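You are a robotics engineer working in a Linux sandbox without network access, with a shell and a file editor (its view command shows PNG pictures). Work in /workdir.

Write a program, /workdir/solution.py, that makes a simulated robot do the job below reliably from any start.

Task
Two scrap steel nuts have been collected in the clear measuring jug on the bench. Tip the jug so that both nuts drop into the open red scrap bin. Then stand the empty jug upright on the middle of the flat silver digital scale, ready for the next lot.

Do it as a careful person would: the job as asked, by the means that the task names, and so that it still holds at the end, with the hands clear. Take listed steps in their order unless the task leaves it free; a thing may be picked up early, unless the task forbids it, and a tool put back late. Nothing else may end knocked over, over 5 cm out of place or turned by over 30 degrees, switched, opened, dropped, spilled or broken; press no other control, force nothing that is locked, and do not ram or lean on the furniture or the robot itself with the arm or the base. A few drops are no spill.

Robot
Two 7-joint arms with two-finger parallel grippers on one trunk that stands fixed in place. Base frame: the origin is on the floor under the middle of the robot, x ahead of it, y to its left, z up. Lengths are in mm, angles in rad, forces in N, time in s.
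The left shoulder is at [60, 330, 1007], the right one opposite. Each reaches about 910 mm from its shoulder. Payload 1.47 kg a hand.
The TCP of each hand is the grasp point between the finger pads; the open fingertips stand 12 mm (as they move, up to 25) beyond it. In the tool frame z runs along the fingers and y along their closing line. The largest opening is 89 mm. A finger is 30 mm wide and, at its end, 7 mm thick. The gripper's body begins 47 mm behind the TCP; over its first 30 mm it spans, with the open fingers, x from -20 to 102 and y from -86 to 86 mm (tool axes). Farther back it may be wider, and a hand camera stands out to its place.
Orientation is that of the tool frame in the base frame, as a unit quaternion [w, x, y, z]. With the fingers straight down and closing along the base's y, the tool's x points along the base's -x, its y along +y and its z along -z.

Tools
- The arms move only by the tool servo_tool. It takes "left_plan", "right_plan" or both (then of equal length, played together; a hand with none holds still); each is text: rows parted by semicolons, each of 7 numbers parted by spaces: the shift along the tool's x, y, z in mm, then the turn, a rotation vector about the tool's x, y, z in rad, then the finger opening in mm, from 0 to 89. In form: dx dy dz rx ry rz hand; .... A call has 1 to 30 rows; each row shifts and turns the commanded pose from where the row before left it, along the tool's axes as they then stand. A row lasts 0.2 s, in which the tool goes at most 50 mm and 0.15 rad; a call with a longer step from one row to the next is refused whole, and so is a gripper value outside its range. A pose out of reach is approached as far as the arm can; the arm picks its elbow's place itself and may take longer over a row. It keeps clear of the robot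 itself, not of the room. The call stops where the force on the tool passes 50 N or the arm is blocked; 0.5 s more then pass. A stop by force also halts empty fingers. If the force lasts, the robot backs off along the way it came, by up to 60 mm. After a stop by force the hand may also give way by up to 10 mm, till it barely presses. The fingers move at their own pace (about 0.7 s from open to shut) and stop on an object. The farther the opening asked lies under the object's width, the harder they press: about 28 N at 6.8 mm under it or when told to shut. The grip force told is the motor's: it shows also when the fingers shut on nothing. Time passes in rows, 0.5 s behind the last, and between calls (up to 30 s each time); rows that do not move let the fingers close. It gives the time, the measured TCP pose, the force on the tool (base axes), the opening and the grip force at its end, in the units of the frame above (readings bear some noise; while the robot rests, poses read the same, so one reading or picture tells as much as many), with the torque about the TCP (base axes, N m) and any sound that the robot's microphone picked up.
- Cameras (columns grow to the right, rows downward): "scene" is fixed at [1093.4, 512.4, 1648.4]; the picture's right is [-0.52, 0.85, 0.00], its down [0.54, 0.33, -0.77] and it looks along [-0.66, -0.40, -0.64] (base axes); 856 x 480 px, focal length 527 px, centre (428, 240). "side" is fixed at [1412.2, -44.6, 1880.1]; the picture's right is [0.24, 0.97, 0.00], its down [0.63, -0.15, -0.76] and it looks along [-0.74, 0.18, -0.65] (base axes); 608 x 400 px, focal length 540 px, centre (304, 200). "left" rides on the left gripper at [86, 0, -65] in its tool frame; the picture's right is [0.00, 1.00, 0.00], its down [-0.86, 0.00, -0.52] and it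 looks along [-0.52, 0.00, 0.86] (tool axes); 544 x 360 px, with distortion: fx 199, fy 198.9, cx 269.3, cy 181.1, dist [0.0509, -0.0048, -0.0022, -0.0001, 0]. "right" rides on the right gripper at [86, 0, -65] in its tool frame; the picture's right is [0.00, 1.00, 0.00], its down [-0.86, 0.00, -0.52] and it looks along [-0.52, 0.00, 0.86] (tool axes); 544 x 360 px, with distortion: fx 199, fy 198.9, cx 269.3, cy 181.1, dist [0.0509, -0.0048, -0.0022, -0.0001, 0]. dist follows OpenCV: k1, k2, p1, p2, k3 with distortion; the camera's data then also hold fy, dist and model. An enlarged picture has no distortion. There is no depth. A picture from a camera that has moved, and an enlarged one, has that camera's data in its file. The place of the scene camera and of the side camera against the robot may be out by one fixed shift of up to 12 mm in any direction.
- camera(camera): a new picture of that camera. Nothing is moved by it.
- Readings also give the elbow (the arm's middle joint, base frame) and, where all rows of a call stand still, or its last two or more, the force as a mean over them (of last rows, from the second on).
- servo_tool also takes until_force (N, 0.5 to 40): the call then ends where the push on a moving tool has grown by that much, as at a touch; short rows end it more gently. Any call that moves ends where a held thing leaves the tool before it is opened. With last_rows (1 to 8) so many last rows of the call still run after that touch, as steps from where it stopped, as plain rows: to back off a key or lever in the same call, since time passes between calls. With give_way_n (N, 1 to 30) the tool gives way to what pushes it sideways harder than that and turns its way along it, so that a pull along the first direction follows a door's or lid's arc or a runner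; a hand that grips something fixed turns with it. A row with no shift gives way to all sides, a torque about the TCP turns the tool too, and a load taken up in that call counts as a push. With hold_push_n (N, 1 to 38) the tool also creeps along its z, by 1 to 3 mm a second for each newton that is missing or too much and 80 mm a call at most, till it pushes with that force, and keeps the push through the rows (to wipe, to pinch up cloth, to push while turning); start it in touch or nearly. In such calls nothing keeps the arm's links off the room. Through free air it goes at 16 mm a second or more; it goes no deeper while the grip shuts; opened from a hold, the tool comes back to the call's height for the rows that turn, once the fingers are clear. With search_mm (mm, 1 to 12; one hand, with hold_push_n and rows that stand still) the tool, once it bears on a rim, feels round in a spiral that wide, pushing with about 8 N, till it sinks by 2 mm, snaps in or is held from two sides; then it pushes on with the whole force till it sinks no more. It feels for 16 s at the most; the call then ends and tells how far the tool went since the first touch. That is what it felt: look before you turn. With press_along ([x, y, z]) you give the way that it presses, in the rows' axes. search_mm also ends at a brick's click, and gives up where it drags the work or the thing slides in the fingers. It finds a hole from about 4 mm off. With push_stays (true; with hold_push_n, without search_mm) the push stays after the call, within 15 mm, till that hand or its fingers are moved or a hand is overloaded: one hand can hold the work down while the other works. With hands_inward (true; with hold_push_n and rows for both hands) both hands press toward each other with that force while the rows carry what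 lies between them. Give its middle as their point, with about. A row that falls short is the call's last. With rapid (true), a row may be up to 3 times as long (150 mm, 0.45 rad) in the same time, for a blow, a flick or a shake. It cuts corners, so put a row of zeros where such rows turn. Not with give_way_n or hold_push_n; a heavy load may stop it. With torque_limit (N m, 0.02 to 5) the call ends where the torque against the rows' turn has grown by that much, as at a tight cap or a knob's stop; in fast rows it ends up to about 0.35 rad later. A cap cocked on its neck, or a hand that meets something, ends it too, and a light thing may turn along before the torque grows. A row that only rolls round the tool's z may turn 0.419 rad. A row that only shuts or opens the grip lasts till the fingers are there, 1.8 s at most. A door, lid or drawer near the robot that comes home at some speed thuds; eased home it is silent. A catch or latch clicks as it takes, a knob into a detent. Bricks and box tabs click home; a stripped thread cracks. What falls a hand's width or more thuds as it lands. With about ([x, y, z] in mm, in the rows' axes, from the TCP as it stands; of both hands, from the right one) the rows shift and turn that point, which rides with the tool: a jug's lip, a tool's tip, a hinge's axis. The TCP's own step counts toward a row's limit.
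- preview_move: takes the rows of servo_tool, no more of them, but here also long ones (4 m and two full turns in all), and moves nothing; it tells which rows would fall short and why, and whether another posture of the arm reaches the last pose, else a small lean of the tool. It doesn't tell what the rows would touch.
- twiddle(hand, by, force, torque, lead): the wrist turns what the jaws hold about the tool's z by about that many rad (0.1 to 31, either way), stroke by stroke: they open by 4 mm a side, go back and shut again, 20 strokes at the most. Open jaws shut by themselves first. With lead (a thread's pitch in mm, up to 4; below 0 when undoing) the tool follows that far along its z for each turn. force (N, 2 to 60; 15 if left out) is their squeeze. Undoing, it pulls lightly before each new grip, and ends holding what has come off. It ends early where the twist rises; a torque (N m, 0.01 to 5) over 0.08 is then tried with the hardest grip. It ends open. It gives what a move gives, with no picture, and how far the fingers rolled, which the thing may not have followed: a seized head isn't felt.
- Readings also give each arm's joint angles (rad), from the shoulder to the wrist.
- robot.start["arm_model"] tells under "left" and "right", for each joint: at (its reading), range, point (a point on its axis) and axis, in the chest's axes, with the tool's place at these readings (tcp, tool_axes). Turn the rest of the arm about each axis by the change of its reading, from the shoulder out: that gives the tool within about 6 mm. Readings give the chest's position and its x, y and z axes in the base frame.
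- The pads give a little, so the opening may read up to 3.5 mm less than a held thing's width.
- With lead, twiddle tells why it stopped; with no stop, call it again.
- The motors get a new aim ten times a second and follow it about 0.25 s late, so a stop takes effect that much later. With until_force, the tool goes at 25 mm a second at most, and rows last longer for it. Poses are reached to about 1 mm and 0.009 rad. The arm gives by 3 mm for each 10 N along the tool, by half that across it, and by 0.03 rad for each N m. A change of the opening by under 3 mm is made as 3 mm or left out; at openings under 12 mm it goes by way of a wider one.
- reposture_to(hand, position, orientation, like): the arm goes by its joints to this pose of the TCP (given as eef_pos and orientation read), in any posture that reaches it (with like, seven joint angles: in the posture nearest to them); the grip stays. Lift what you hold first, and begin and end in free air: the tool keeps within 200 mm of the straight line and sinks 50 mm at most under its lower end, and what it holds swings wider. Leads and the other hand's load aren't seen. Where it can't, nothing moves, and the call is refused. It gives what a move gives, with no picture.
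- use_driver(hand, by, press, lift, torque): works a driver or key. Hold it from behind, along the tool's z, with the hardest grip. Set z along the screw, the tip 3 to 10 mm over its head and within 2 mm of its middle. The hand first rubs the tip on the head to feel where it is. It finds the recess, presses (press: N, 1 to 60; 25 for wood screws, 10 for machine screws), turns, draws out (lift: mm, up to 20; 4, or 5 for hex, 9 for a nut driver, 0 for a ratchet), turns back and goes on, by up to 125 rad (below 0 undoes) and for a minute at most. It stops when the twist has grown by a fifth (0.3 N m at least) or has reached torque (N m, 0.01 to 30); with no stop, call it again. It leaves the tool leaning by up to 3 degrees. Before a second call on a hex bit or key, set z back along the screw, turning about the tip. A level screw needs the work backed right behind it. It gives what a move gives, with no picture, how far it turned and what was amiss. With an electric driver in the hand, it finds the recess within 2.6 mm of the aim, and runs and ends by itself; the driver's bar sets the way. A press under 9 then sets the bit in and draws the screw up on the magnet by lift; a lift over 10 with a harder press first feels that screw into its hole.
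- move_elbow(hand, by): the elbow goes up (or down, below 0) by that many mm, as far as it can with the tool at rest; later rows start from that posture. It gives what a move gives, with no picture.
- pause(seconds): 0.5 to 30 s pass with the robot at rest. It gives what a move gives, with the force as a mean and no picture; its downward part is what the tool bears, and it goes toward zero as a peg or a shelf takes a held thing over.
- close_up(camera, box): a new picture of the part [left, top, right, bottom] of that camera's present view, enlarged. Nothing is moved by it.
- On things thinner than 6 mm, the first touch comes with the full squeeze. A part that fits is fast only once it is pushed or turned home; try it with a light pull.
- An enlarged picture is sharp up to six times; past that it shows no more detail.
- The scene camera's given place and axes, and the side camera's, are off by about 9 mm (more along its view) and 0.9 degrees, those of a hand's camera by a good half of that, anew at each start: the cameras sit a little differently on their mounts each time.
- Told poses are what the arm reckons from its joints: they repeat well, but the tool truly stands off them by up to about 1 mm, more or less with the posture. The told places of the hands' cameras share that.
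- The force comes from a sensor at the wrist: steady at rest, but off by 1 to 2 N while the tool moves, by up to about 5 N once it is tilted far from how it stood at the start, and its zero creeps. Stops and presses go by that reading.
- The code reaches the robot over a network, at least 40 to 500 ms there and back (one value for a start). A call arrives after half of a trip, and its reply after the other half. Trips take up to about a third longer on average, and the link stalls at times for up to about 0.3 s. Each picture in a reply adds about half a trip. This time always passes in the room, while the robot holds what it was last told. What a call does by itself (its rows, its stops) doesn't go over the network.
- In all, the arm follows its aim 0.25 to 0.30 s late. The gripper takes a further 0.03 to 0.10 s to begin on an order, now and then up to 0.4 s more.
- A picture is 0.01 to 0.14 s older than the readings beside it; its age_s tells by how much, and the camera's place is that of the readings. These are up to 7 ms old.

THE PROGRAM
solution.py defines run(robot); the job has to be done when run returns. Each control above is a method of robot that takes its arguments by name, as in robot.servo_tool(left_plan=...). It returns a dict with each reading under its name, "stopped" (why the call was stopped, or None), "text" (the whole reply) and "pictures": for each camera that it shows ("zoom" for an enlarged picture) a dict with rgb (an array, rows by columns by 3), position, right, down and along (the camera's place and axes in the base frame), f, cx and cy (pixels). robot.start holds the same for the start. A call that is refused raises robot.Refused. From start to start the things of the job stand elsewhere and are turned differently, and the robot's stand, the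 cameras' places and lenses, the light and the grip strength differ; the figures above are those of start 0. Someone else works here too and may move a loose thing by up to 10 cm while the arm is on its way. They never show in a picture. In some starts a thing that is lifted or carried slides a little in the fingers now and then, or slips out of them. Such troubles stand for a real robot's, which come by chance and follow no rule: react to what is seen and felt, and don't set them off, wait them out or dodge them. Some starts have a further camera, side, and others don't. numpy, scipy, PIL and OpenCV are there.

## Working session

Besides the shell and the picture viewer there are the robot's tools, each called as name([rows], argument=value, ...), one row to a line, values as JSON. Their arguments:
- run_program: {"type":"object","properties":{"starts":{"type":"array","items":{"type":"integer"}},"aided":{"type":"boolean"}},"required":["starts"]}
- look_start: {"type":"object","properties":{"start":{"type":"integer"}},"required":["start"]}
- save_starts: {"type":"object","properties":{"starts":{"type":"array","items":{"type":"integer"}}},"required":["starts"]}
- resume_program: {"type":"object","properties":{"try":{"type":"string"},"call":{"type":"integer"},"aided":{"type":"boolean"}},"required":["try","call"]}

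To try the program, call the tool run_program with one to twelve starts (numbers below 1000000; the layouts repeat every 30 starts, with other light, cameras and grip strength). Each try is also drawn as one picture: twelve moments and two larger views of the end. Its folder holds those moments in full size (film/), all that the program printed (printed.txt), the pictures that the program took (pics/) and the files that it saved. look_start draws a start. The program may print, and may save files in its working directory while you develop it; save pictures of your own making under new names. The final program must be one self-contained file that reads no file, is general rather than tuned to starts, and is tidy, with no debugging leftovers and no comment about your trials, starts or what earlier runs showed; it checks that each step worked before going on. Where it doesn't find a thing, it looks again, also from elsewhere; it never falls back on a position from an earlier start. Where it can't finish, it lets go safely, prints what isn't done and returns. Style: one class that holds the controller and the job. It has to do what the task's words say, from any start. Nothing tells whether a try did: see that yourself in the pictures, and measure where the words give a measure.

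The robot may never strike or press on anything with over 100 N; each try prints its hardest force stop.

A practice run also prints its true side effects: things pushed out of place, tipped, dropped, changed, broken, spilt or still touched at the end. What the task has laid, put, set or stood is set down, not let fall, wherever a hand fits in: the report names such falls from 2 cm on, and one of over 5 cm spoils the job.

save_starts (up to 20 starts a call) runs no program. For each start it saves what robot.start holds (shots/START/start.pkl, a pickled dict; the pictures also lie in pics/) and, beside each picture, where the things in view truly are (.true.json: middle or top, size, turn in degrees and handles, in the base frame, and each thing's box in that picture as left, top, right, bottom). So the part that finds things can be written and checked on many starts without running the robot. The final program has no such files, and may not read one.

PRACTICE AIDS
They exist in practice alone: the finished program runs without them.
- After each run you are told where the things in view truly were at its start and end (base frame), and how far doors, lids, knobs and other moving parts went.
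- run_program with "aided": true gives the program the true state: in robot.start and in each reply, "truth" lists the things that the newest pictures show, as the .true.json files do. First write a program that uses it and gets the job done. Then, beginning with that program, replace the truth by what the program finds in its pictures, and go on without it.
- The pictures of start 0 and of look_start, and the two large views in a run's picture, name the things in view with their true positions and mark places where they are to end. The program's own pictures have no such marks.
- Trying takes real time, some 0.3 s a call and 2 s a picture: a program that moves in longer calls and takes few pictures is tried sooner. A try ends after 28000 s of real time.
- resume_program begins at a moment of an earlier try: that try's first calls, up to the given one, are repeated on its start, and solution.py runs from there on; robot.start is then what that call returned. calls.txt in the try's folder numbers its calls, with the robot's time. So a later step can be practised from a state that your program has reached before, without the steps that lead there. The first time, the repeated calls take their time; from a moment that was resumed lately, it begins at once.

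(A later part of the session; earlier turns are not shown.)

```bash
cd /workdir/dev && sed -n 420,900p clean.py
```

```text
    def working_posture(self, tool):
        """Joint angles with the elbow up for a level hand that is bent well inward; else none is asked."""
        if SIDES[self.hand] * self.bend(tool) < np.radians(35):
            return None
        return WORKING - SIDES[self.hand] * self.heading(tool[:3, 3]) * np.eye(7)[0]

    def swing_elbow_out(self):
        """With the elbow out and level with the hand, the wrist can straighten without meeting a joint's limit."""
        drop = self.read("elbow")[2] - self.tool()[2, 3]
        if drop > 30:
            self.reading = self.robot.move_elbow(hand=self.hand, by=-drop)
            self.check_grip()

    def rows(self, poses, step, swing):
        """Rows for servo_tool that lead through the poses."""
        rows, start = [], self.tool()
        for goal in poses:
            change = np.linalg.inv(start) @ goal
            spin = Rotation.from_matrix(change[:3, :3]).as_rotvec()
            count = int(max(np.linalg.norm(change[:3, 3]) / step, np.linalg.norm(spin) / swing)) + 1
            for i in range(count):
                shift = Rotation.from_rotvec(-spin * i / count).apply(change[:3, 3] / count)
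                rows.append(" ".join(f"{value:.4f}" for value in (*shift, *spin / count, self.opening)))
            start = goal
        return rows

    def servo(self, rows, **options):
        """Plays the rows and tells why they were stopped, if they were."""
        for first in range(0, len(rows), 30):
            plan = {f"{self.hand}_plan": ";".join(rows[first:first + 30])}
            self.reading = self.robot.servo_tool(**plan, **options)
            self.check_grip()
            if self.reading["stopped"]:
                return self.reading["stopped"]
        return None

    def check_grip(self):
        if self.held is not None and self.read("width") < HANDLE_WIDTHS[0]:
            self.held = None
            raise RuntimeError("the jug slipped out of the fingers")

    def move(self, *poses, step=32.0, swing=0.1):
        """Moves through the poses and checks that the hand got to the last."""
        stopped = self.servo(self.rows(poses, step, swing))
        if stopped:
            raise RuntimeError(f"the arm was {stopped}")
        miss = np.linalg.inv(self.tool()) @ poses[-1]
        if np.linalg.norm(miss[:3, 3]) > 15 or Rotation.from_matrix(miss[:3, :3]).magnitude() > 0.12:
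            raise RuntimeError("the arm could not reach its goal")

    def carry_over(self, place):
        self.rise(CARRY_Z)
        self.move(at_height(self.holding(standing(place)), CARRY_Z))

    def holding(self, jug):
        """The hand's pose that gives the held jug a pose."""
        return jug @ np.linalg.inv(self.held)

    def set_fingers(self, opening):
        self.opening = opening
        self.servo([f"0 0 0 0 0 0 {opening}"])

    def rise(self, z, step=32.0):
        if self.tool()[2, 3] < z - 25:
            self.move(at_height(self.tool(), z), step=step)

    def back_away(self):
        """Opens the fingers, draws them out of the handle and rises above the jug."""
        self.held = None
        self.set_fingers(NARROW)
        self.move(self.tool() @ pose([0, 0, -STANDOFF]), step=10)
        self.rise(CLEAR_Z)

    def set_down(self, place):
        """Lowers the jug from above a place until the hand feels it stand there, and lets go of it."""
        goal = self.holding(standing(place))
        touched = self.servo(self.rows([pose(-20 * UP) @ goal], 4.5, 0.1), until_force=4)
        if not touched or np.linalg.norm((self.tool() - goal)[:3, 3]) > 22:
            raise RuntimeError("the jug did not come to stand")
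        self.places["jug"] = place
        self.back_away()

    def let_go(self):
        """Gets the hand empty and clear of all things after a failed step; tells whether it is."""
        for attempt in range(3):
            try:
                if self.held is not None:
                    place = self.place_on_scale() if attempt % 2 else self.places["jug"]
                    self.carry_over(place)
                    self.set_down(place)
                elif self.tool()[2, 3] < BENCH_Z + 190:
                    self.back_away()
                self.rise(CLEAR_Z)
                return True
            except (RuntimeError, self.robot.Refused) as trouble:
                print(f"Trouble while letting go: {trouble}")
        return False

    def weigh(self):
        """The load on the hand, in N."""
        self.reading = self.robot.pause(seconds=1.0)
        return -self.read("wrist_force")[2]

    # Looking

    def look(self, hand=None, box=None):
        hand = hand or self.hand
        reply = self.robot.close_up(camera=hand, box=box) if box else self.robot.camera(camera=hand)
        shift = self.tool(hand)[:3, :3] @ self.camera_shift[hand]
        return make_view(reply["pictures"]["zoom" if box else hand], shift)

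    def look_closer(self, view, thing, guesses, hand=None):
        """Place and score of a thing in an enlarged part of the view, from guesses that lie close together."""
        zoom = self.look(hand, frame_box(view, thing, guesses[0]))
        return best(follow(zoom, thing, guess, 24) for guess in guesses)

    def find_again(self, view, thing, hand=None):
        """Place and score of a thing, which may have been moved a little."""
        return self.look_closer(view, thing, [follow(view, thing, self.places[thing], 128)[0]], hand)

    def overlook(self, thing, back):
        """The view from above a thing, with the hand so far back from it."""
        facing = np.r_[self.places[thing][:3], self.heading(self.places[thing])]
        self.travel(standing(facing) @ tool_pose([-back, 0, 320], 0.0, np.radians(45)))
        if self.opening != OPEN:
            self.set_fingers(OPEN)
        return self.look()

    def measure(self, view, thing):
        """Notes where a thing stands and returns its place as it was seen."""
        place, score = self.find_again(view, thing)
        if score < LEAST_SCORE[thing]:
            del self.places[thing]
            raise RuntimeError(f"the {thing} is not to be seen where it was")
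        self.places[thing] = place
        if thing == "jug":
            sight_line = place[:3] + JUG_HEIGHT * UP - view.origin
            self.places[thing] = place + np.r_[sight_line * (self.level_under(place) - place[2]) / sight_line[2], 0]
        return place

    def level_under(self, place):
        """The height of what a jug at that place stands on."""
        middle = carry(standing(self.places["scale"]), SCALE_MIDDLE)[0]
        on_scale = gap(place[None, :3], np.r_[middle, self.places["scale"][3]], SCALE_HALF)[0] == 0
        return PAN_Z if on_scale else BENCH_Z

    def sighting(self, place):
        """A place just seen, as it appears without the camera's shift, and the tool's rotation."""
        rotation = self.tool()[:3, :3]
        return place[:3] - rotation @ self.camera_shift[self.hand], rotation

    def was_moved(self, thing):
        """Looks with the free hand whether a thing has been moved, and notes where to."""
        view = self.look(self.free_hand)
        place, score = self.find_again(view, thing, self.free_hand)
        moved = distance(place, self.places[thing]) > 25 and score > SURE_SCORE[thing]
        if moved:
            self.places[thing] = place
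        return moved

    # The steps

    def survey(self):
        """Finds the three things, from one lookout after another, and chooses the hand for the job."""
        self.places = {}
        for lookout in LOOKOUTS:
            for hand in sorted(SIDES, key=lambda hand: SIDES[hand] * self.tool(hand)[1, 3]):
                try:
                    self.go_to_station(hand, lookout)
                except self.robot.Refused:
                    continue
                self.search_with(hand)
            if len(self.places) == len(SHAPES):
                break
        else:
            raise RuntimeError("could not find the " + " or the ".join(SHAPES.keys() - self.places.keys()))
        self.hand, self.side = min(((hand, side) for hand in SIDES for side in (1, -1)), key=self.awkwardness)
        self.free_hand, = SIDES.keys() - {self.hand}
        self.go_to_station(self.free_hand, WATCH)
        self.measure(self.overlook("scale", 145), "scale")
        self.scale_seen_with = self.tool()[:3, :3]

    def search_with(self, hand):
        """Looks for the things not yet found, and takes a closer look at the likeliest places of each."""
        view = self.look(hand)
        for thing in [thing for thing in SHAPES if thing not in self.places]:
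            guesses = search(view, thing)
            for guess in guesses[:3]:
                alike = [other for other in guesses if distance(other, guess) < 50]
                place, score = self.look_closer(view, thing, alike, hand)
                if score > SURE_SCORE[thing]:
                    self.places[thing] = place
                    break

    def grip(self, side, skew=0.0):
        """The pose in which the fingers lie round the handle."""
        handle = standing(self.places["jug"]) @ pose(HANDLE_POINT, turn(LEFT, HANDLE_LEAN))
        return handle @ tool_pose(0.0, -side * (np.pi / 2 - skew), 0.0)

    def strain(self, tool, hand=None):
        """A cost that grows as a level hand in that pose nears the bin or the ends of its arm's reach."""
        hand_line = carry(tool, np.outer(np.linspace(-300, -50, 11), UP))
        crowding = HAND_ROOM - gap(hand_line, self.places["bin"], BIN_HALF).min()
        reach = distance(carry(tool, WRIST * [1, SIDES[hand or self.hand], 1])[0], self.shoulder(hand))
        return 0.05 * max(crowding, 0) + 0.1 * max(WRIST_REACH[0] - reach, reach - WRIST_REACH[1], 0)

    def awkwardness(self, choice):
        """The cost of taking the jug with a hand from a side; a hand is most at ease on its own side."""
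        hand, side = choice
        grip = self.grip(side, SKEW)
        farthest = max(distance(place[:3], self.shoulder(hand)) for place in self.places.values())
        return (abs(side * self.bend(grip, hand) - np.radians(60)) + self.strain(grip, hand)
                + 0.003 * farthest + 0.02 * max(farthest - 850, 0) + (side != SIDES[hand]))

    def before_handle(self, back, height=0.0):
        return pose(height * UP) @ self.grip(self.side, SKEW) @ pose([0, 0, -back])

    def approach_handle(self):
        """Brings the fingers before the handle, looking on the way; tells whether the jug stayed where it was.

        Seeing the jug from above and from the side also shows how the camera sits on its mount."""
        sightings = [self.sighting(self.measure(self.overlook("jug", 145), "jug"))]
        level = self.places["jug"][2]
        top = at_height(self.before_handle(STANDOFF), CLEAR_Z)
        self.travel(top, self.working_posture(top))
        self.opening = WIDE
        for height in (110, 0):
            self.move(self.before_handle(STANDOFF, height))
            place, score = follow(self.look(), "jug", self.places["jug"], 120)
            sightings.append(self.sighting(place))
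            shift, mismatch = camera_shift(sightings, level)
            if score < LEAST_SCORE["jug"] or mismatch > 10:
                self.rise(CLEAR_Z)
                return False
            change, self.camera_shift[self.hand] = shift - self.camera_shift[self.hand], shift
            self.places["jug"] = np.r_[place[:2] + self.tool()[:2, :3] @ change, level, place[3]]
            self.places["scale"][:2] += self.scale_seen_with[:2] @ change
        return True

    def take_jug(self):
        self.on_scale = False
        if not any(self.approach_handle() for _ in range(3)):
            raise RuntimeError("the jug did not stay where it was seen")
        self.move(self.before_handle(48), self.before_handle(8), step=12)
        self.set_fingers(NARROW)
        self.move(self.grip(self.side), swing=0.06)
        self.set_fingers(0)
        if not HANDLE_WIDTHS[0] < self.read("width") < HANDLE_WIDTHS[1]:
            raise RuntimeError("the fingers did not shut on the handle")
        self.held = np.linalg.inv(self.grip(self.side)) @ standing(self.places["jug"])
        self.rise(CARRY_Z, step=14)
        self.swing_elbow_out()

    def tipped(self, angle):
        """The hand's pose with the jug tipped by the angle, its spout over the bin and all of it above the walls."""
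        bin_place = self.places["bin"]
        swivel, tip = turn(UP, self.heading(bin_place) + self.side * np.radians(65)), turn(LEFT, angle)
        position = carry(standing(bin_place), -15 * AHEAD)[0] - swivel @ (25 * AHEAD + tip @ SPOUT)
        position[2] = np.interp(angle, [0, np.pi / 2], [UPRIGHT_Z, POUR_Z]) - (JUG_HULL @ tip[2]).min()
        return self.holding(pose(position, swivel @ tip))

    def tip(self, start, end, swing=0.1):
        self.move(*map(self.tipped, np.linspace(start, end, int(abs(end - start) / 0.19) + 2)), swing=swing)

    def empty_jug(self):
        """Tips the jug over the bin, and once more and further if it has not got lighter."""
        self.was_moved("bin")
        for _ in range(3):
            self.move(self.tipped(0.0))
            if not self.was_moved("bin"):
                break
        full = self.weigh()
        while self.tips_left:
            self.tip(0.0, np.pi / 2)
            self.tip(np.pi / 2, self.tips_left[0], swing=0.04)
            self.tip(self.tips_left.pop(0), 0.0)
            if full - self.weigh() > NUTS * NUT_WEIGHT / 2:
                break
        self.emptied = True

    def place_on_scale(self):
        """The jug's place on the middle of the scale, turned so that the hand is at ease and clear of the bin."""
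        scale = self.places["scale"]
        easiest = self.heading(scale) + self.side * np.radians(80)

        def cost(yaw):
            return abs(yaw - easiest) + self.strain(self.holding(standing(np.r_[scale[:3], yaw])))

        return np.r_[scale[:3], min(easiest + np.linspace(-0.8, 0.8, 65), key=cost)]

    def stand_jug_on_scale(self):
        for _ in range(3):
            self.carry_over(self.place_on_scale())
            if not self.was_moved("scale"):
                break
        else:
            raise RuntimeError("the scale did not stay where it was seen")
        self.set_down(self.place_on_scale())

    def check_jug_on_scale(self):
        view = self.overlook("jug", 145)
        self.measure(view, "scale")
        self.measure(view, "jug")
        off = distance(self.places["jug"], self.places["scale"])
        self.on_scale = off <= CENTRED
        if not self.on_scale:
            raise RuntimeError(f"the jug stands {off:.0f} mm off the middle of the scale")

    def check_nuts_in_bin(self):
        """Counts the nuts from straight above the bin; if one is missing, the jug is to be tipped further."""
        view = self.overlook("bin", 45)
        self.measure(view, "bin")
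        self.nuts_in_bin = count_nuts(view, self.places["bin"]) >= NUTS
        if not self.nuts_in_bin and self.tips_left:
            self.emptied = False
            raise RuntimeError("the nuts are not both in the bin")


def run(robot):
    JugJob(robot).run()
```

```bash
cd /workdir/dev && cat ed.py tail.py rep.py l.sh; ls /workdir; diff <(cat clean.py tail.py) ../solution.py && echo same
```

```text
s=open('/workdir/dev/clean.py').read()
def rep(a,b):
    global s
    assert s.count(a)==1,(s.count(a),a); s=s.replace(a,b)
def between(a,b,new):
    global s
    assert s.count(a)==1,(s.count(a),a); i=s.index(a); j=s.index(b,i); s=s[:i]+new+s[j:]
def done():
    open('/workdir/dev/clean.py','w').write(s); open('/workdir/solution.py','w').write(s+open('/workdir/dev/tail.py').read())
    compile(s,'x','exec')


# ---- development wrapper ----
import pickle as _pk, time as _tm, sys as _sys
_LOG = open('log.txt', 'w'); _SAVED = []
def _log(*a): print(*a, file=_LOG, flush=True)
def _r(x, n=1): return np.round(np.asarray(x, float), n).tolist()
def _who():
    f = _sys._getframe(2); names = []
    while f and f.f_code.co_name != 'run':
        if not f.f_code.co_name.startswith(('_', '<')): names.append(f.f_code.co_name)
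        f = f.f_back
    return '/'.join(names[::-1])
class _Spy:
    def __init__(s, robot): s.robot = robot; s.start = robot.start; s.Refused = robot.Refused; s.job = None; s.n = 0
    def __getattr__(s, name):
        def _call(**kw):
            who = _who(); s.n += 1
            try: r = getattr(s.robot, name)(**kw)
            except s.Refused as e: _log(s.n, 'REFUSED', who, name, e); raise
            if r['pictures']:
                j = s.job
                _SAVED.append(dict(r, who=who, n=s.n, hand=kw['camera'], tool=j.tool(kw['camera']), held=j.held, places={k: v.copy() for k, v in j.places.items()}, shift=j.camera_shift[kw['camera']].copy()))
                _log(s.n, 'PIC', who, kw)
                for x in r.get('truth') or []:
                    if x['name'] == 'measuring jug' and j.held is not None and 'box' not in kw:
                        m = j.tool() @ j.held; c = carry(m, np.array([[-15, 0, 72.0]]))[0]
                        _log('     = truth minus belief (jug axes)', _r((np.array(x['centre']) - c) @ m[:3, :3]), 'yaw %.0f' % np.degrees(wrap(np.radians(x['yaw'] + 180) - bearing(m[:3, 0]))), 'tilt', x['tilt'])
            else:
                h = kw.get('hand', s.job.hand)
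                _log(s.n, who, 't', r['clock'], (r['stopped'] or '')[:60], r[h + '_eef_pos'], 'F', r[h + '_wrist_force'], 'T', r[h + '_torque'], 'w', r[h + '_width'], r[h + '_grip_force'], 'q', _r(r[h + '_joint angles'], 2), 'e%d,%d' % tuple(r[h + '_elbow'][1:]), r.get('heard') or '')
            return r
        return _call
def _wrap(name, show):
    f = globals()[name]
    def _g(*a, **k):
        r = f(*a, **k); _log('     =', name, show(a, r)); return r
    globals()[name] = _g
_wrap('follow', lambda a, r: '%s %s %.0f sc %.2f' % (a[1], _r(r[0][:3]), np.degrees(wrap(r[0][3])), r[1]))
_wrap('camera_shift', lambda a, r: '%s mis %.1f' % (_r(r[0]), r[1]))
_wrap('count_nuts', lambda a, r: r)
_fit0 = fit
def fit(*a, **k):
    r = _fit0(*a, **k)
    if _sys._getframe(1).f_code.co_name == 'take_jug': _log('     = fit grip %s from %s sc %.2f' % (_r(r[0][:3]), _r(a[2][:3]), r[1]))
    return r
def run(robot):
    spy = _Spy(robot); spy.job = job = JugJob(spy)
    try: job.run()
    finally:
        _log('END', {k: _r(v, 2) for k, v in job.places.items()}, 'shift', _r(job.camera_shift[job.hand]))
        _pk.dump(_SAVED, open('saved.pkl', 'wb'))
# compact report of a batch: rep.py 010
import sys,glob,re
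for run in sorted(glob.glob('/workdir/runs/%s_*'%sys.argv[1])):
    L=open(run+'/log.txt').read().split('\n'); out=[]; who=''
    for l in L:
        m=re.match(r'\d+ PIC (\w+)',l)
        if m and m[1]!=who: who=m[1]; out.append('| '+who[:5])
        m=re.match(r'\s+= (\w+) (\w+).* sc (\S+)',l)
        if m and m[1]!='search': out.append(('h' if m[1]=='fit_held_jug' else m[2][0])+'%d'%(100*float(m[3])))
        if 'count_nuts' in l: out.append('N'+l.split()[-1])
        if 'REFUSED' in l: out.append('REFUSED')
    print(run.split('start')[-1],' '.join(out))
#!/usr/bin/env python3
import sys,glob,re
run=sorted(glob.glob('/workdir/runs/*_start'+sys.argv[1]))[-1]; a,b=int(sys.argv[2]),int(sys.argv[3]); n=0
for l in open(run+'/log.txt'):
    m=re.match(r'(\d+) ',l)
    if m: n=int(m[1])
    if not a<=n<=b or ' PIC ' in l: continue
    m=re.match(r'(\d+) (\S+) t (\S+) (.*?)\[(.*?)\] F \[(.*?)\] T \[(.*?)\] w (\S+) \S+ q \[(.*?)\] (.*)',l)
    if not m: print(' ',l.strip().replace(', ',',').replace('.0,',',').replace('minus belief (jug axes) ','')); continue
    who=[w for w in m[2].split('/') if w not in("move","servo","move_jug","travel")][-1]; f=lambda s,p: ' '.join(p%float(x) for x in s.split(','))
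    print(m[1],who[:9],m[3],m[4][:48].replace('stopped in row','STOP').replace('(left hand): ',''),f(m[5],'%.0f'),'F',f(m[6],'%.1f') if 'F' in sys.argv else m[6].split(',')[-1].strip(),*(['T',f(m[7],'%.2f')] if 'F' in sys.argv else []),'w',m[8],'q',f(m[9],'%.1f'),m[10])
dev
pics
runs
shots
solution.py
start0
same
```

run_program(starts=[129,130,131,132,133,134,135,136,137,138,139,140])

```text
start 129: the program ran to its end; ended at 98 s after 52 calls; force stops 0; side effects: none; picture: runs/023_start129/film.png
truly, at the start (base frame, mm): measuring jug middle [635.0, 288.0, 922.0], turned 180.0 degrees; scrap bin middle [636.0, 90.0, 912.0], turned 72.0 degrees; M16 nut middle [630.0, 288.0, 860.0], turned -90.0 degrees; M16 nut middle [670.0, 288.0, 860.0], turned -90.0 degrees; kitchen scale pan top [658.0, -122.0, 868.0], turned -90.0 degrees; kitchen scale tare button middle [554.0, -177.0, 869.0], slid to -0.0 (shut 0.0, open 2.0)
truly, at the end (base frame, mm): measuring jug middle [651.0, -132.0, 940.0], turned -133.0 degrees; scrap bin middle [636.0, 90.0, 912.0], turned 72.0 degrees; M16 nut middle [688.0, 107.0, 860.0], turned 20.0 degrees; M16 nut middle [639.0, 121.0, 860.0], turned -16.0 degrees; kitchen scale pan top [658.0, -122.0, 868.0], turned -90.0 degrees; kitchen scale middle [640.0, -122.0, 859.0], turned -90.0 degrees; kitchen scale tare button middle [554.0, -177.0, 869.0], slid to -0.0 (shut 0.0, open 2.0); left bench drawer middle [697.0, 117.0, 734.0], slid to 0.0 (shut 0.0, open 400.0)
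truly, parts that move: kitchen scale tare button slides from 0 (shut) to 2 (open) mm: -0 at the start, -0 to -0 on the way, -0 at the end; left bench drawer slides from 0 (shut) to 400 (open) mm: 0 at the start, 0 to 0 on the way, 0 at the end
Both nuts lie in the bin.
The jug stands on the scale.

start 130: the program ran to its end; ended at 118 s after 63 calls; force stops 0; side effects: none; picture: runs/023_start130/film.png
truly, at the start (base frame, mm): measuring jug middle [635.0, 435.0, 922.0], turned 180.0 degrees; scrap bin middle [722.0, 237.0, 912.0], turned -98.0 degrees; M16 nut middle [630.0, 435.0, 860.0], turned -90.0 degrees; M16 nut middle [670.0, 435.0, 860.0], turned -90.0 degrees; kitchen scale pan top [658.0, 25.0, 868.0], turned -90.0 degrees; kitchen scale tare button middle [554.0, -30.0, 869.0], slid to -0.0 (shut 0.0, open 2.0); kitchen scale middle [640.0, 25.0, 859.0], turned -90.0 degrees
truly, at the end (base frame, mm): measuring jug middle [666.0, 2.0, 940.0], turned -129.0 degrees; scrap bin middle [723.0, 239.0, 912.0], turned -98.0 degrees; M16 nut middle [620.0, 212.0, 860.0], turned 90.0 degrees; M16 nut middle [797.0, 196.0, 860.0], turned 173.0 degrees; kitchen scale pan top [658.0, 25.0, 868.0], turned -90.0 degrees; kitchen scale tare button middle [554.0, -30.0, 869.0], slid to -0.0 (shut 0.0, open 2.0); kitchen scale middle [640.0, 25.0, 859.0], turned -90.0 degrees; small bronze bush middle [820.0, -5.0, 871.0], turned -90.0 degrees; large bronze bush middle [820.0, -80.0, 871.0], turned -50.0 degrees; blue bush tray middle [845.0, -45.0, 865.0], turned -90.0 degrees; small bronze bush middle [870.0, -5.0, 871.0], turned -70.0 degrees; large bronze bush middle [870.0, -80.0, 871.0], turned -30.0 degrees; ring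 gauge middle [850.0, -205.0, 862.0], turned -90.0 degrees; left bench drawer middle [697.0, 167.0, 734.0], slid to 0.0 (shut 0.0, open 400.0)
truly, parts that move: kitchen scale tare button slides from 0 (shut) to 2 (open) mm: -0 at the start, -0 to -0 on the way, -0 at the end; left bench drawer slides from 0 (shut) to 400 (open) mm: 0 at the start, 0 to 0 on the way, 0 at the end
Trouble: the jug stands 22 mm off the middle of the scale
Trouble: the arm could not reach its goal
Trouble while letting go: the arm could not reach its goal
Trouble while letting go: the arm could not reach its goal
Trouble while letting go: the arm could not reach its goal
Not done: the nuts were not both seen in the bin.
Not done: the jug is not centred on the scale.

start 131: the program ran to its end; ended at 123 s after 52 calls; force stops 0; side effects: none; picture: runs/023_start131/film.png
truly, at the start (base frame, mm): measuring jug middle [635.0, 293.0, 922.0], turned 180.0 degrees; scrap bin middle [672.0, 115.0, 912.0], turned 77.0 degrees; M16 nut middle [630.0, 293.0, 860.0], turned -90.0 degrees; M16 nut middle [670.0, 293.0, 860.0], turned -90.0 degrees; kitchen scale pan top [658.0, -117.0, 868.0], turned -90.0 degrees; kitchen scale tare button middle [554.0, -172.0, 869.0], slid to -0.0 (shut 0.0, open 2.0)
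truly, at the end (base frame, mm): measuring jug middle [651.0, -129.0, 940.0], turned -138.0 degrees; scrap bin middle [672.0, 115.0, 912.0], turned 77.0 degrees; M16 nut middle [693.0, 80.0, 866.0], turned -71.0 degrees; M16 nut middle [766.0, 118.0, 860.0], turned -91.0 degrees; kitchen scale pan top [658.0, -117.0, 868.0], turned -90.0 degrees; kitchen scale middle [640.0, -117.0, 859.0], turned -90.0 degrees; kitchen scale tare button middle [554.0, -172.0, 869.0], slid to -0.0 (shut 0.0, open 2.0); left bench drawer middle [697.0, 117.0, 734.0], slid to 0.0 (shut 0.0, open 400.0); small bronze bush middle [820.0, -147.0, 871.0], turned -90.0 degrees
truly, parts that move: kitchen scale tare button slides from 0 (shut) to 2 (open) mm: -0 at the start, -0 to -0 on the way, -0 at the end; left bench drawer slides from 0 (shut) to 400 (open) mm: 0 at the start, 0 to 0 on the way, 0 at the end
Both nuts lie in the bin.
The jug stands on the scale.

start 132: the program ran to its end; ended at 93 s after 51 calls; force stops 0; side effects: none; picture: runs/023_start132/film.png
truly, at the start (base frame, mm): measuring jug middle [635.0, 193.0, 922.0], turned 180.0 degrees; scrap bin middle [674.0, -4.0, 912.0], turned -103.0 degrees; M16 nut middle [630.0, 193.0, 860.0], turned -90.0 degrees; M16 nut middle [670.0, 193.0, 860.0], turned -90.0 degrees; kitchen scale pan top [658.0, -217.0, 868.0], turned -90.0 degrees
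truly, at the end (base frame, mm): measuring jug middle [651.0, -229.0, 940.0], turned -138.0 degrees; scrap bin middle [675.0, -2.0, 912.0], turned -102.0 degrees; M16 nut middle [722.0, -67.0, 860.0], turned -11.0 degrees; M16 nut middle [656.0, 42.0, 866.0], turned 35.0 degrees; kitchen scale pan top [658.0, -217.0, 868.0], turned -90.0 degrees; kitchen scale middle [640.0, -217.0, 859.0], turned -90.0 degrees; kitchen scale tare button middle [554.0, -272.0, 869.0], slid to -0.0 (shut 0.0, open 2.0); small bronze bush middle [820.0, -247.0, 871.0], turned -90.0 degrees
truly, parts that move: kitchen scale tare button slides from 0 (shut) to 2 (open) mm: -0 at the start, -0 to -0 on the way, -0 at the end; left bench drawer slides from 0 (shut) to 400 (open) mm: 0 at the start, 0 to 0 on the way, 0 at the end
Both nuts lie in the bin.
The jug stands on the scale.

start 133: the program ran to its end; ended at 104 s after 54 calls; force stops 0; side effects: none; picture: runs/023_start133/film.png
truly, at the start (base frame, mm): measuring jug middle [635.0, 349.0, 922.0], turned 180.0 degrees; scrap bin middle [605.0, 149.0, 912.0], turned 91.0 degrees; M16 nut middle [630.0, 349.0, 860.0], turned -90.0 degrees; M16 nut middle [670.0, 349.0, 860.0], turned -90.0 degrees; kitchen scale pan top [658.0, -61.0, 868.0], turned -90.0 degrees; kitchen scale tare button middle [554.0, -116.0, 869.0], slid to -0.0 (shut 0.0, open 2.0)
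truly, at the end (base frame, mm): measuring jug middle [649.0, -72.0, 940.0], turned -133.0 degrees; scrap bin middle [605.0, 150.0, 912.0], turned 91.0 degrees; M16 nut middle [622.0, 196.0, 866.0], turned -51.0 degrees; M16 nut middle [616.0, 167.0, 860.0], turned -59.0 degrees; kitchen scale pan top [658.0, -61.0, 868.0], turned -90.0 degrees; kitchen scale middle [640.0, -61.0, 859.0], turned -90.0 degrees; kitchen scale tare button middle [554.0, -116.0, 869.0], slid to -0.0 (shut 0.0, open 2.0)
truly, parts that move: kitchen scale tare button slides from 0 (shut) to 2 (open) mm: -0 at the start, -0 to -0 on the way, -0 at the end; left bench drawer slides from 0 (shut) to 400 (open) mm: 0 at the start, 0 to 0 on the way, 0 at the end
Both nuts lie in the bin.
The jug stands on the scale.

start 134: the program ran to its end; ended at 88 s after 51 calls; force stops 0; side effects: none; picture: runs/023_start134/film.png
truly, at the start (base frame, mm): measuring jug middle [685.0, 254.0, 922.0], turned 180.0 degrees; scrap bin middle [711.0, 68.0, 912.0], turned 105.0 degrees; M16 nut middle [680.0, 254.0, 860.0], turned -90.0 degrees; M16 nut middle [720.0, 254.0, 860.0], turned -90.0 degrees; kitchen scale pan top [708.0, -156.0, 868.0], turned -90.0 degrees; kitchen scale tare button middle [604.0, -211.0, 869.0], slid to -0.0 (shut 0.0, open 2.0)
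truly, at the end (base frame, mm): measuring jug middle [705.0, -168.0, 940.0], turned -144.0 degrees; scrap bin middle [711.0, 70.0, 912.0], turned 106.0 degrees; M16 nut middle [711.0, 73.0, 866.0], turned -161.0 degrees; M16 nut middle [806.0, 93.0, 860.0], turned 134.0 degrees; kitchen scale pan top [708.0, -156.0, 868.0], turned -90.0 degrees; kitchen scale middle [690.0, -156.0, 859.0], turned -90.0 degrees; kitchen scale tare button middle [604.0, -211.0, 869.0], slid to -0.0 (shut 0.0, open 2.0); left bench drawer middle [747.0, 67.0, 734.0], slid to 0.0 (shut 0.0, open 400.0)
truly, parts that move: kitchen scale tare button slides from 0 (shut) to 2 (open) mm: -0 at the start, -0 to -0 on the way, -0 at the end; left bench drawer slides from 0 (shut) to 400 (open) mm: 0 at the start, 0 to 0 on the way, 0 at the end
Both nuts lie in the bin.
The jug stands on the scale.

start 135: the program ran to its end; ended at 119 s after 53 calls; force stops 0; side effects: none; picture: runs/023_start135/film.png
truly, at the start (base frame, mm): measuring jug middle [685.0, 452.0, 922.0], turned 180.0 degrees; scrap bin middle [750.0, 242.0, 912.0], turned -90.0 degrees; M16 nut middle [680.0, 452.0, 860.0], turned -90.0 degrees; M16 nut middle [720.0, 452.0, 860.0], turned -90.0 degrees; kitchen scale pan top [708.0, 42.0, 868.0], turned -90.0 degrees; kitchen scale tare button middle [604.0, -13.0, 869.0], slid to -0.0 (shut 0.0, open 2.0); kitchen scale middle [690.0, 42.0, 859.0], turned -90.0 degrees
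truly, at the end (base frame, mm): measuring jug middle [709.0, 27.0, 940.0], turned -121.0 degrees; scrap bin middle [751.0, 243.0, 912.0], turned -90.0 degrees; M16 nut middle [754.0, 280.0, 867.0], turned 86.0 degrees; M16 nut middle [775.0, 286.0, 860.0], turned -7.0 degrees; kitchen scale pan top [708.0, 42.0, 868.0], turned -90.0 degrees; kitchen scale middle [690.0, 42.0, 859.0], turned -90.0 degrees; kitchen scale tare button middle [604.0, -13.0, 869.0], slid to -0.0 (shut 0.0, open 2.0); small bronze bush middle [870.0, 12.0, 871.0], turned -90.0 degrees; small bronze bush middle [920.0, 12.0, 871.0], turned -70.0 degrees; left bench drawer middle [747.0, 167.0, 734.0], slid to 0.0 (shut 0.0, open 400.0)
truly, parts that move: kitchen scale tare button slides from 0 (shut) to 2 (open) mm: -0 at the start, -0 to -0 on the way, -0 at the end; left bench drawer slides from 0 (shut) to 400 (open) mm: 0 at the start, 0 to 0 on the way, 0 at the end
Both nuts lie in the bin.
The jug stands on the scale.

start 136: the program ran to its end; ended at 94 s after 51 calls; force stops 0; side effects: none; picture: runs/023_start136/film.png
truly, at the start (base frame, mm): measuring jug middle [685.0, 239.0, 922.0], turned 180.0 degrees; scrap bin middle [812.0, 50.0, 912.0], turned -113.0 degrees; M16 nut middle [680.0, 239.0, 860.0], turned -90.0 degrees; M16 nut middle [720.0, 239.0, 860.0], turned -90.0 degrees; kitchen scale pan top [708.0, -171.0, 868.0], turned -90.0 degrees
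truly, at the end (base frame, mm): measuring jug middle [705.0, -178.0, 940.0], turned -139.0 degrees; scrap bin middle [813.0, 50.0, 912.0], turned -113.0 degrees; M16 nut middle [891.0, 50.0, 860.0], turned -77.0 degrees; M16 nut middle [722.0, 60.0, 860.0], turned 91.0 degrees; kitchen scale pan top [708.0, -171.0, 868.0], turned -90.0 degrees; kitchen scale middle [690.0, -171.0, 859.0], turned -90.0 degrees; small bronze bush middle [870.0, -201.0, 871.0], turned -90.0 degrees; small bronze bush middle [920.0, -201.0, 871.0], turned -70.0 degrees; left bench drawer middle [747.0, 67.0, 734.0], slid to 0.0 (shut 0.0, open 400.0)
truly, parts that move: kitchen scale tare button slides from 0 (shut) to 2 (open) mm: -0 at the start, -0 to -0 on the way, -0 at the end; left bench drawer slides from 0 (shut) to 400 (open) mm: 0 at the start, 0 to 0 on the way, 0 at the end
Both nuts lie in the bin.
The jug stands on the scale.

start 137: the program ran to its end; ended at 135 s after 74 calls; force stops 0; side effects: none; picture: runs/023_start137/film.png
truly, at the start (base frame, mm): measuring jug middle [727.0, 200.0, 922.0], turned 180.0 degrees; scrap bin middle [685.0, 7.0, 912.0], turned -112.0 degrees; M16 nut middle [722.0, 200.0, 860.0], turned -90.0 degrees; M16 nut middle [762.0, 200.0, 860.0], turned -90.0 degrees; kitchen scale pan top [750.0, -210.0, 868.0], turned -90.0 degrees
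truly, at the end (base frame, mm): measuring jug middle [741.0, -216.0, 940.0], turned -137.0 degrees; scrap bin middle [685.0, 8.0, 912.0], turned -112.0 degrees; M16 nut middle [640.0, -40.0, 866.0], turned -16.0 degrees; M16 nut middle [722.0, 46.0, 860.0], turned -15.0 degrees; kitchen scale pan top [750.0, -210.0, 868.0], turned -90.0 degrees; kitchen scale middle [732.0, -210.0, 859.0], turned -90.0 degrees; kitchen scale tare button middle [646.0, -265.0, 869.0], slid to -0.0 (shut 0.0, open 2.0); left bench drawer middle [747.0, 67.0, 734.0], slid to 0.0 (shut 0.0, open 400.0)
truly, parts that move: kitchen scale tare button slides from 0 (shut) to 2 (open) mm: -0 at the start, -0 to -0 on the way, -0 at the end; left bench drawer slides from 0 (shut) to 400 (open) mm: 0 at the start, 0 to 0 on the way, 0 at the end; right bench drawer slides from 0 (shut) to 400 (open) mm: 0 at the start, 0 to 0 on the way, 0 at the end
Trouble: it found no way there; nothing moved
Both nuts lie in the bin.
The jug stands on the scale.

start 138: the program ran to its end; ended at 109 s after 54 calls; force stops 0; side effects: none; picture: runs/023_start138/film.png
truly, at the start (base frame, mm): measuring jug middle [635.0, 338.0, 922.0], turned 180.0 degrees; scrap bin middle [753.0, 155.0, 912.0], turned -89.0 degrees; M16 nut middle [630.0, 338.0, 860.0], turned -90.0 degrees; M16 nut middle [670.0, 338.0, 860.0], turned -90.0 degrees; kitchen scale pan top [658.0, -72.0, 868.0], turned -90.0 degrees; kitchen scale tare button middle [554.0, -127.0, 869.0], slid to -0.0 (shut 0.0, open 2.0)
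truly, at the end (base frame, mm): measuring jug middle [659.0, -84.0, 940.0], turned -129.0 degrees; scrap bin middle [753.0, 156.0, 912.0], turned -88.0 degrees; M16 nut middle [829.0, 163.0, 860.0], turned 99.0 degrees; M16 nut middle [846.0, 194.0, 866.0], turned -128.0 degrees; kitchen scale pan top [658.0, -72.0, 868.0], turned -90.0 degrees; kitchen scale middle [640.0, -72.0, 859.0], turned -90.0 degrees; small bronze bush middle [820.0, -102.0, 871.0], turned -90.0 degrees; small bronze bush middle [870.0, -102.0, 871.0], turned -70.0 degrees; left bench drawer middle [697.0, 117.0, 734.0], slid to 0.0 (shut 0.0, open 400.0)
truly, parts that move: kitchen scale tare button slides from 0 (shut) to 2 (open) mm: -0 at the start, -0 to -0 on the way, -0 at the end; left bench drawer slides from 0 (shut) to 400 (open) mm: 0 at the start, 0 to 0 on the way, 0 at the end
Both nuts lie in the bin.
The jug stands on the scale.

start 139: the program ran to its end; ended at 99 s after 54 calls; force stops 0; side effects: none; picture: runs/023_start139/film.png
truly, at the start (base frame, mm): measuring jug middle [685.0, 323.0, 922.0], turned 180.0 degrees; scrap bin middle [725.0, 86.0, 912.0], turned 90.0 degrees; M16 nut middle [680.0, 323.0, 860.0], turned -90.0 degrees; M16 nut middle [720.0, 323.0, 860.0], turned -90.0 degrees; kitchen scale pan top [708.0, -87.0, 868.0], turned -90.0 degrees
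truly, at the end (base frame, mm): measuring jug middle [706.0, -101.0, 940.0], turned -124.0 degrees; scrap bin middle [725.0, 86.0, 912.0], turned 90.0 degrees; M16 nut middle [748.0, 37.0, 860.0], turned 162.0 degrees; M16 nut middle [679.0, 121.0, 860.0], turned -106.0 degrees; kitchen scale pan top [708.0, -87.0, 868.0], turned -90.0 degrees; kitchen scale middle [690.0, -87.0, 859.0], turned -90.0 degrees; kitchen scale tare button middle [604.0, -142.0, 869.0], slid to -0.0 (shut 0.0, open 2.0); small bronze bush middle [870.0, -117.0, 871.0], turned -90.0 degrees; left bench drawer middle [747.0, 117.0, 734.0], slid to 0.0 (shut 0.0, open 400.0); small bronze bush middle [920.0, -117.0, 871.0], turned -70.0 degrees
truly, parts that move: kitchen scale tare button slides from 0 (shut) to 2 (open) mm: -0 at the start, -0 to -0 on the way, -0 at the end; left bench drawer slides from 0 (shut) to 400 (open) mm: 0 at the start, 0 to 0 on the way, 0 at the end
Both nuts lie in the bin.
The jug stands on the scale.

start 140: the program ran to its end; ended at 102 s after 51 calls; force stops 0; side effects: none; picture: runs/023_start140/film.png
truly, at the start (base frame, mm): measuring jug middle [635.0, 199.0, 922.0], turned 180.0 degrees; scrap bin middle [700.0, -11.0, 912.0], turned -90.0 degrees; M16 nut middle [630.0, 199.0, 860.0], turned -90.0 degrees; M16 nut middle [670.0, 199.0, 860.0], turned -90.0 degrees; kitchen scale pan top [658.0, -211.0, 868.0], turned -90.0 degrees
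truly, at the end (base frame, mm): measuring jug middle [646.0, -220.0, 940.0], turned -141.0 degrees; scrap bin middle [700.0, -12.0, 912.0], turned -90.0 degrees; M16 nut middle [720.0, -50.0, 860.0], turned 140.0 degrees; M16 nut middle [777.0, -56.0, 866.0], turned -137.0 degrees; kitchen scale pan top [658.0, -211.0, 868.0], turned -90.0 degrees; kitchen scale middle [640.0, -211.0, 859.0], turned -90.0 degrees; small bronze bush middle [820.0, -241.0, 871.0], turned -90.0 degrees; kitchen scale tare button middle [554.0, -266.0, 869.0], slid to -0.0 (shut 0.0, open 2.0); small bronze bush middle [870.0, -241.0, 871.0], turned -70.0 degrees
truly, parts that move: kitchen scale tare button slides from 0 (shut) to 2 (open) mm: -0 at the start, -0 to -0 on the way, -0 at the end; left bench drawer slides from 0 (shut) to 400 (open) mm: 0 at the start, 0 to 0 on the way, 0 at the end; right bench drawer slides from 0 (shut) to 400 (open) mm: 0 at the start, 0 to 0 on the way, 0 at the end
Both nuts lie in the bin.
The jug stands on the scale.
```

```bash
cd /workdir/dev && ./l.sh 130 15 70 F; python3 rep.py 023
```

```text
15 overlook 31.2   512 406 1173 F 0.7 0.3 0.1 T -0.05 0.15 0.03 w 88.9 q 0.5 -0.7 -0.5 2.3 -0.6 0.7 0.4 e421,1263 
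  = follow jug [651.2,432.2,854.0] 2 sc 0.64
  = follow jug [651.5,432.2,853.0] 0 sc 0.84
18 approach_ 37.2   539 503 1179 F 0.9 0.4 -0.6 T -0.13 0.06 -0.04 w 88.9 q -1.4 0.5 0.7 1.5 1.1 1.9 -1.9 e502,1238 
19 approach_ 39.5   539 505 1057 F 0.6 0.4 -0.5 T -0.12 0.06 0.00 w 34.1 q -1.3 0.7 0.6 1.6 1.0 1.8 -2.2 e528,1211 
  = follow jug [648.6,433.5,853.0] 3 sc 0.66
  = camera_shift [-3,-0.8,1.0] mis 1.0
21 approach_ 41.9   532 498 946 F 0.8 0.7 -0.1 T -0.05 0.07 -0.04 w 34.1 q -1.3 0.8 0.6 1.7 0.9 1.7 -2.4 e552,1181 
  = follow jug [650.3,432.7,850.0] -13 sc 0.71
  = camera_shift [-3,-0.7,1.1] mis 1.0
23 take_jug 44.9   558 462 947 F 0.9 0.6 -0.6 T -0.11 0.07 -0.02 w 34.1 q -1.1 1.0 0.6 1.4 0.8 1.8 -2.3 e555,1136 
24 set_finge 46.0   558 461 947 F 0.8 0.3 -0.3 T -0.08 0.07 -0.03 w 18.7 q -1.1 1.0 0.6 1.4 0.8 1.8 -2.3 e555,1138 
25 take_jug 47.8   558 454 947 F 0.8 0.3 0.0 T -0.03 0.05 -0.02 w 18.7 q -0.9 1.2 0.6 1.0 0.7 2.1 -2.1 e545,1080 
26 set_finge 48.9   559 454 947 F 1.4 0.3 -0.4 T -0.04 0.16 -0.04 w 9.9 q -0.9 1.2 0.6 1.0 0.7 2.1 -2.1 e545,1080 
27 rise 52.2   557 453 1118 F 0.9 0.4 -3.0 T -0.08 0.26 -0.03 w 9.9 q -1.0 1.0 0.7 1.0 0.8 2.2 -1.9 e534,1137 
  = follow bin [715.4,228.2,850.0] 172 sc 0.33
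  = follow bin [715.4,224.2,850.0] 171 sc 0.32
30 empty_jug 57.7   622 70 1114 F 0.4 -0.1 -2.8 T -0.26 0.20 0.08 w 9.9 q -1.1 -0.3 1.4 2.2 2.7 0.7 -2.5 e234,1288 
  = follow bin [715.4,227.2,850.0] 170 sc 0.23
  = follow bin [714.4,225.2,850.0] 171 sc 0.24
33 weigh 61.4   623 70 1115 F 0.2 0.4 -2.8 T -0.25 0.20 0.05 w 9.9 q -1.1 -0.3 1.4 2.2 2.7 0.7 -2.5 e233,1288 
34 tip 65.8   688 166 1162 F -0.4 -0.5 -2.5 T 0.00 0.04 0.17 w 9.9 q -0.7 0.0 0.9 2.0 2.4 0.6 -1.0 e327,1299 
35 tip 69.9   738 242 1162 F 0.8 0.2 -1.7 T 0.03 0.07 0.03 w 9.9 q -0.8 0.2 0.8 1.8 2.1 0.6 -0.3 e371,1284 thud, thud
36 tip 75.6   622 69 1117 F 0.4 0.5 -1.9 T -0.19 0.19 0.03 w 9.9 q -1.0 -0.3 1.4 2.2 2.7 0.7 -2.5 e240,1291 
37 weigh 77.3   622 69 1118 F 0.2 0.3 -2.0 T -0.19 0.17 0.06 w 9.9 q -1.0 -0.3 1.4 2.2 2.7 0.7 -2.5 e238,1290 
38 carry_ove 78.9   601 -53 1117 F -0.1 0.4 -1.9 T -0.19 0.20 0.07 w 9.9 q -1.2 -0.5 1.7 2.0 2.9 0.6 -2.5 e176,1260 
  = follow scale [652.6,16.2,868.0] 0 sc 0.85
  = follow scale [654.6,14.2,868.0] -1 sc 0.64
41 set_down 87.8   601 -52 985 F 0.3 0.0 -1.8 T -0.17 0.21 0.09 w 9.9 q -2.3 -0.3 2.9 2.1 3.1 0.9 -3.1 e235,1271 
42 set_down 89.7 STOP 6 the force on the t 602 -52 968 F 0.5 0.3 -1.5 T -0.15 0.15 0.05 w 9.9 q -2.3 -0.3 2.9 2.1 3.1 0.9 -3.0 e230,1266 
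43 set_finge 90.8   602 -52 969 F 0.0 0.4 -0.3 T -0.08 0.09 0.07 w 19.1 q -2.3 -0.3 2.9 2.1 3.1 0.9 -3.0 e230,1266 
44 back_away 93.0   542 -6 969 F 0.4 0.0 -0.7 T -0.12 0.04 0.10 w 19.1 q -2.0 -0.1 2.5 2.4 3.1 1.0 -3.1 e261,1290 
45 rise 95.3   540 -8 1180 F 0.3 -0.2 -0.2 T -0.09 0.10 0.11 w 19.1 q -0.6 -0.5 1.1 2.2 2.7 0.5 -2.4 e231,1279 
46 overlook 98.1   528 88 1188 F -0.1 0.3 0.0 T -0.06 0.05 0.03 w 19.1 q -0.8 -0.7 0.9 2.0 1.0 0.9 -0.7 e180,1247 
47 set_finge 100.2   528 88 1188 F 0.1 -0.1 -0.2 T -0.03 0.04 0.06 w 88.9 q -0.8 -0.7 0.9 2.0 1.0 0.9 -0.7 e179,1247 
  = follow scale [657.6,23.2,868.0] -1 sc 0.83
  = follow scale [657.6,23.2,868.0] -1 sc 0.83
  = follow jug [678.1,8.7,862.5] 52 sc 0.50
  = follow jug [678.9,8.7,861.5] 50 sc 0.61
51 overlook 104.0   547 77 1188 F 0.1 -0.3 0.0 T 0.01 0.06 0.07 w 88.9 q -0.8 -0.6 1.0 2.0 0.9 0.9 -0.6 e189,1259 
  = follow jug [678,10.6,863.0] 52 sc 0.52
  = follow jug [672.2,12.1,870.5] 52 sc 0.63
54 approach_ 108.8   547 -33 1180 F 0.0 0.1 -0.3 T -0.07 0.09 0.10 w 88.9 q -0.9 -1.1 1.3 2.0 2.8 0.3 -1.8 e97,1159 
55 approach_ 110.4   546 -33 1075 F 0.6 0.0 -0.1 T -0.08 0.11 0.09 w 34.1 q -1.0 -1.4 1.5 2.2 3.0 0.4 -1.6 e58,1051 
  = follow jug [675,11.9,868.5] 52 sc 0.65
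  = camera_shift [-2.7,-0.8,3.7] mis 2.8
57 approach_ 112.4   547 -34 1037 F 0.4 0.1 -0.7 T -0.10 0.04 0.08 w 34.1 q -1.0 -1.6 1.5 2.2 3.0 0.4 -1.5 e55,1010 
58 set_finge 113.5   547 -34 1037 F 0.2 0.2 -0.8 T -0.10 0.02 0.09 w 19.1 q -1.0 -1.6 1.5 2.2 3.0 0.4 -1.5 e54,1011 
59 back_away 114.4   547 -34 1037 F 0.3 0.0 -0.7 T -0.10 0.04 0.10 w 19.1 q -1.0 -1.6 1.5 2.2 3.0 0.4 -1.5 e54,1011 
60 set_finge 115.3   547 -34 1037 F 0.2 0.2 -0.7 T -0.10 0.04 0.08 w 19.1 q -1.0 -1.6 1.5 2.2 3.0 0.4 -1.5 e54,1011 
61 back_away 116.2   547 -34 1037 F 0.2 0.2 -0.5 T -0.09 0.06 0.09 w 19.1 q -1.0 -1.6 1.5 2.2 3.0 0.4 -1.5 e54,1011 
62 set_finge 117.1   547 -34 1037 F 0.1 0.2 -0.7 T -0.10 0.03 0.09 w 19.1 q -1.0 -1.6 1.5 2.2 3.0 0.4 -1.5 e54,1011 
63 back_away 118.0   547 -34 1037 F 0.2 0.3 -0.7 T -0.10 0.03 0.05 w 19.1 q -1.0 -1.6 1.5 2.2 3.0 0.4 -1.5 e54,1011 
  END {'bin': [713.38,229.25,850,2.99],'scale': [659.48,22.4,868,-0.01],'jug': [677.45,10.95,868,0.92]} shift [-2.7,-0.8,3.7]
129 | surve j41 j88 b37 b37 b35 b35 s68 s52 s67 s54 s25 s24 s26 s93 s89 | take_ j81 j92 j77 j67 | empty b41 b38 b28 b28 | stand s70 s61 | check s85 s84 j71 j71 | check b30 b28 N2
130 | surve j39 j37 j38 j38 j35 j34 j36 j36 j36 j28 b33 b33 b27 b27 b9 b8 s59 s47 s26 s26 j86 s89 s91 | take_ j64 j84 j66 j71 | empty b33 b32 b23 b24 | stand s85 s64 | check s83 s83 j50 j61 | take_ j52 j63 j65
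131 | surve j51 j42 j87 b32 b33 b30 b31 b9 s64 s50 s63 s48 s28 s25 s87 s88 | take_ j74 j90 j67 j74 | empty b35 b33 b25 b25 | stand s75 s70 | check s81 s82 j59 j71 | check b30 b27 N2
132 | surve j95 b28 b28 b22 b22 b9 s88 s67 s88 s69 s28 s27 s27 s92 s85 | take_ j74 j91 j73 j72 | empty b36 b34 b28 b25 | stand s64 s68 | check s84 s84 j68 j70 | check b32 b31 N2
133 | surve j46 j40 j40 j39 j40 j43 j44 j44 j41 b21 b21 b19 b20 b8 s88 s68 s88 s69 s28 j87 s89 s85 | take_ j80 j93 j75 j72 | empty b34 b27 b26 b23 | stand s78 s83 | check s81 s81 j57 j69 | check b27 b25 N2
134 | surve j81 b27 b28 b28 b24 b24 b24 b17 s61 s46 s61 s25 s45 s92 s86 | take_ j81 j90 j74 j85 | empty b31 b28 b22 b21 | stand s82 s76 | check s83 s82 j62 j71 | check b28 b28 N2
135 | surve j41 j39 j37 j42 j39 j39 j36 j33 j32 b32 b32 b26 b11 b12 s80 s70 s81 s81 s40 j94 s85 s55 | take_ j63 j81 j70 j76 | empty b31 b30 b24 b24 | stand s84 s85 | check s84 s86 j55 j66 | check b28 b27 N2
136 | surve j86 b26 b24 b20 b22 s69 s51 s70 s38 s31 s50 s90 s85 | take_ j78 j93 j68 j79 | empty b34 b23 b24 b21 | stand s79 s70 | check s85 s81 j65 j72 | check b32 b28 N2
137 | surve j83 b28 b28 b28 b24 b24 b24 b9 s87 s70 s87 s88 s28 s28 s70 s70 s91 s91 | take_ j69 j90 j71 j79 | empty b39 b35 b26 b22 | stand s69 s74 REFUSED | take_ j65 j72 j63 j82 | stand s70 s76 | check s83 s81 j65 j72 | check b30 b28 N2
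138 | surve j46 j40 j39 j46 j33 j44 j39 j39 j46 b30 b30 b24 b24 b11 s88 s68 s69 s88 s88 s69 s25 s24 j76 s89 s90 | take_ j77 j90 j72 j70 | empty b35 b33 b27 b28 | stand s80 s82 | check s82 s80 j53 j64 | check b31 b28 N2
139 | surve j39 j39 j39 j42 j40 j36 j33 j32 b21 b21 b21 b19 b18 b19 b9 b10 s72 s54 s72 s51 s23 s20 j87 s86 s83 | take_ j69 j91 j69 j84 | empty b32 b23 b24 b21 | stand s81 s75 | check s81 s84 j54 j62 | check b28 b27 N2
140 | surve j89 b27 b27 b27 b27 b22 b22 b22 b22 s88 s69 s88 s75 s68 s25 s91 s83 | take_ j74 j86 j75 j75 | empty b33 b32 b23 b25 | stand s66 s71 | check s83 s82 j66 j71 | check b30 b28 N2
```

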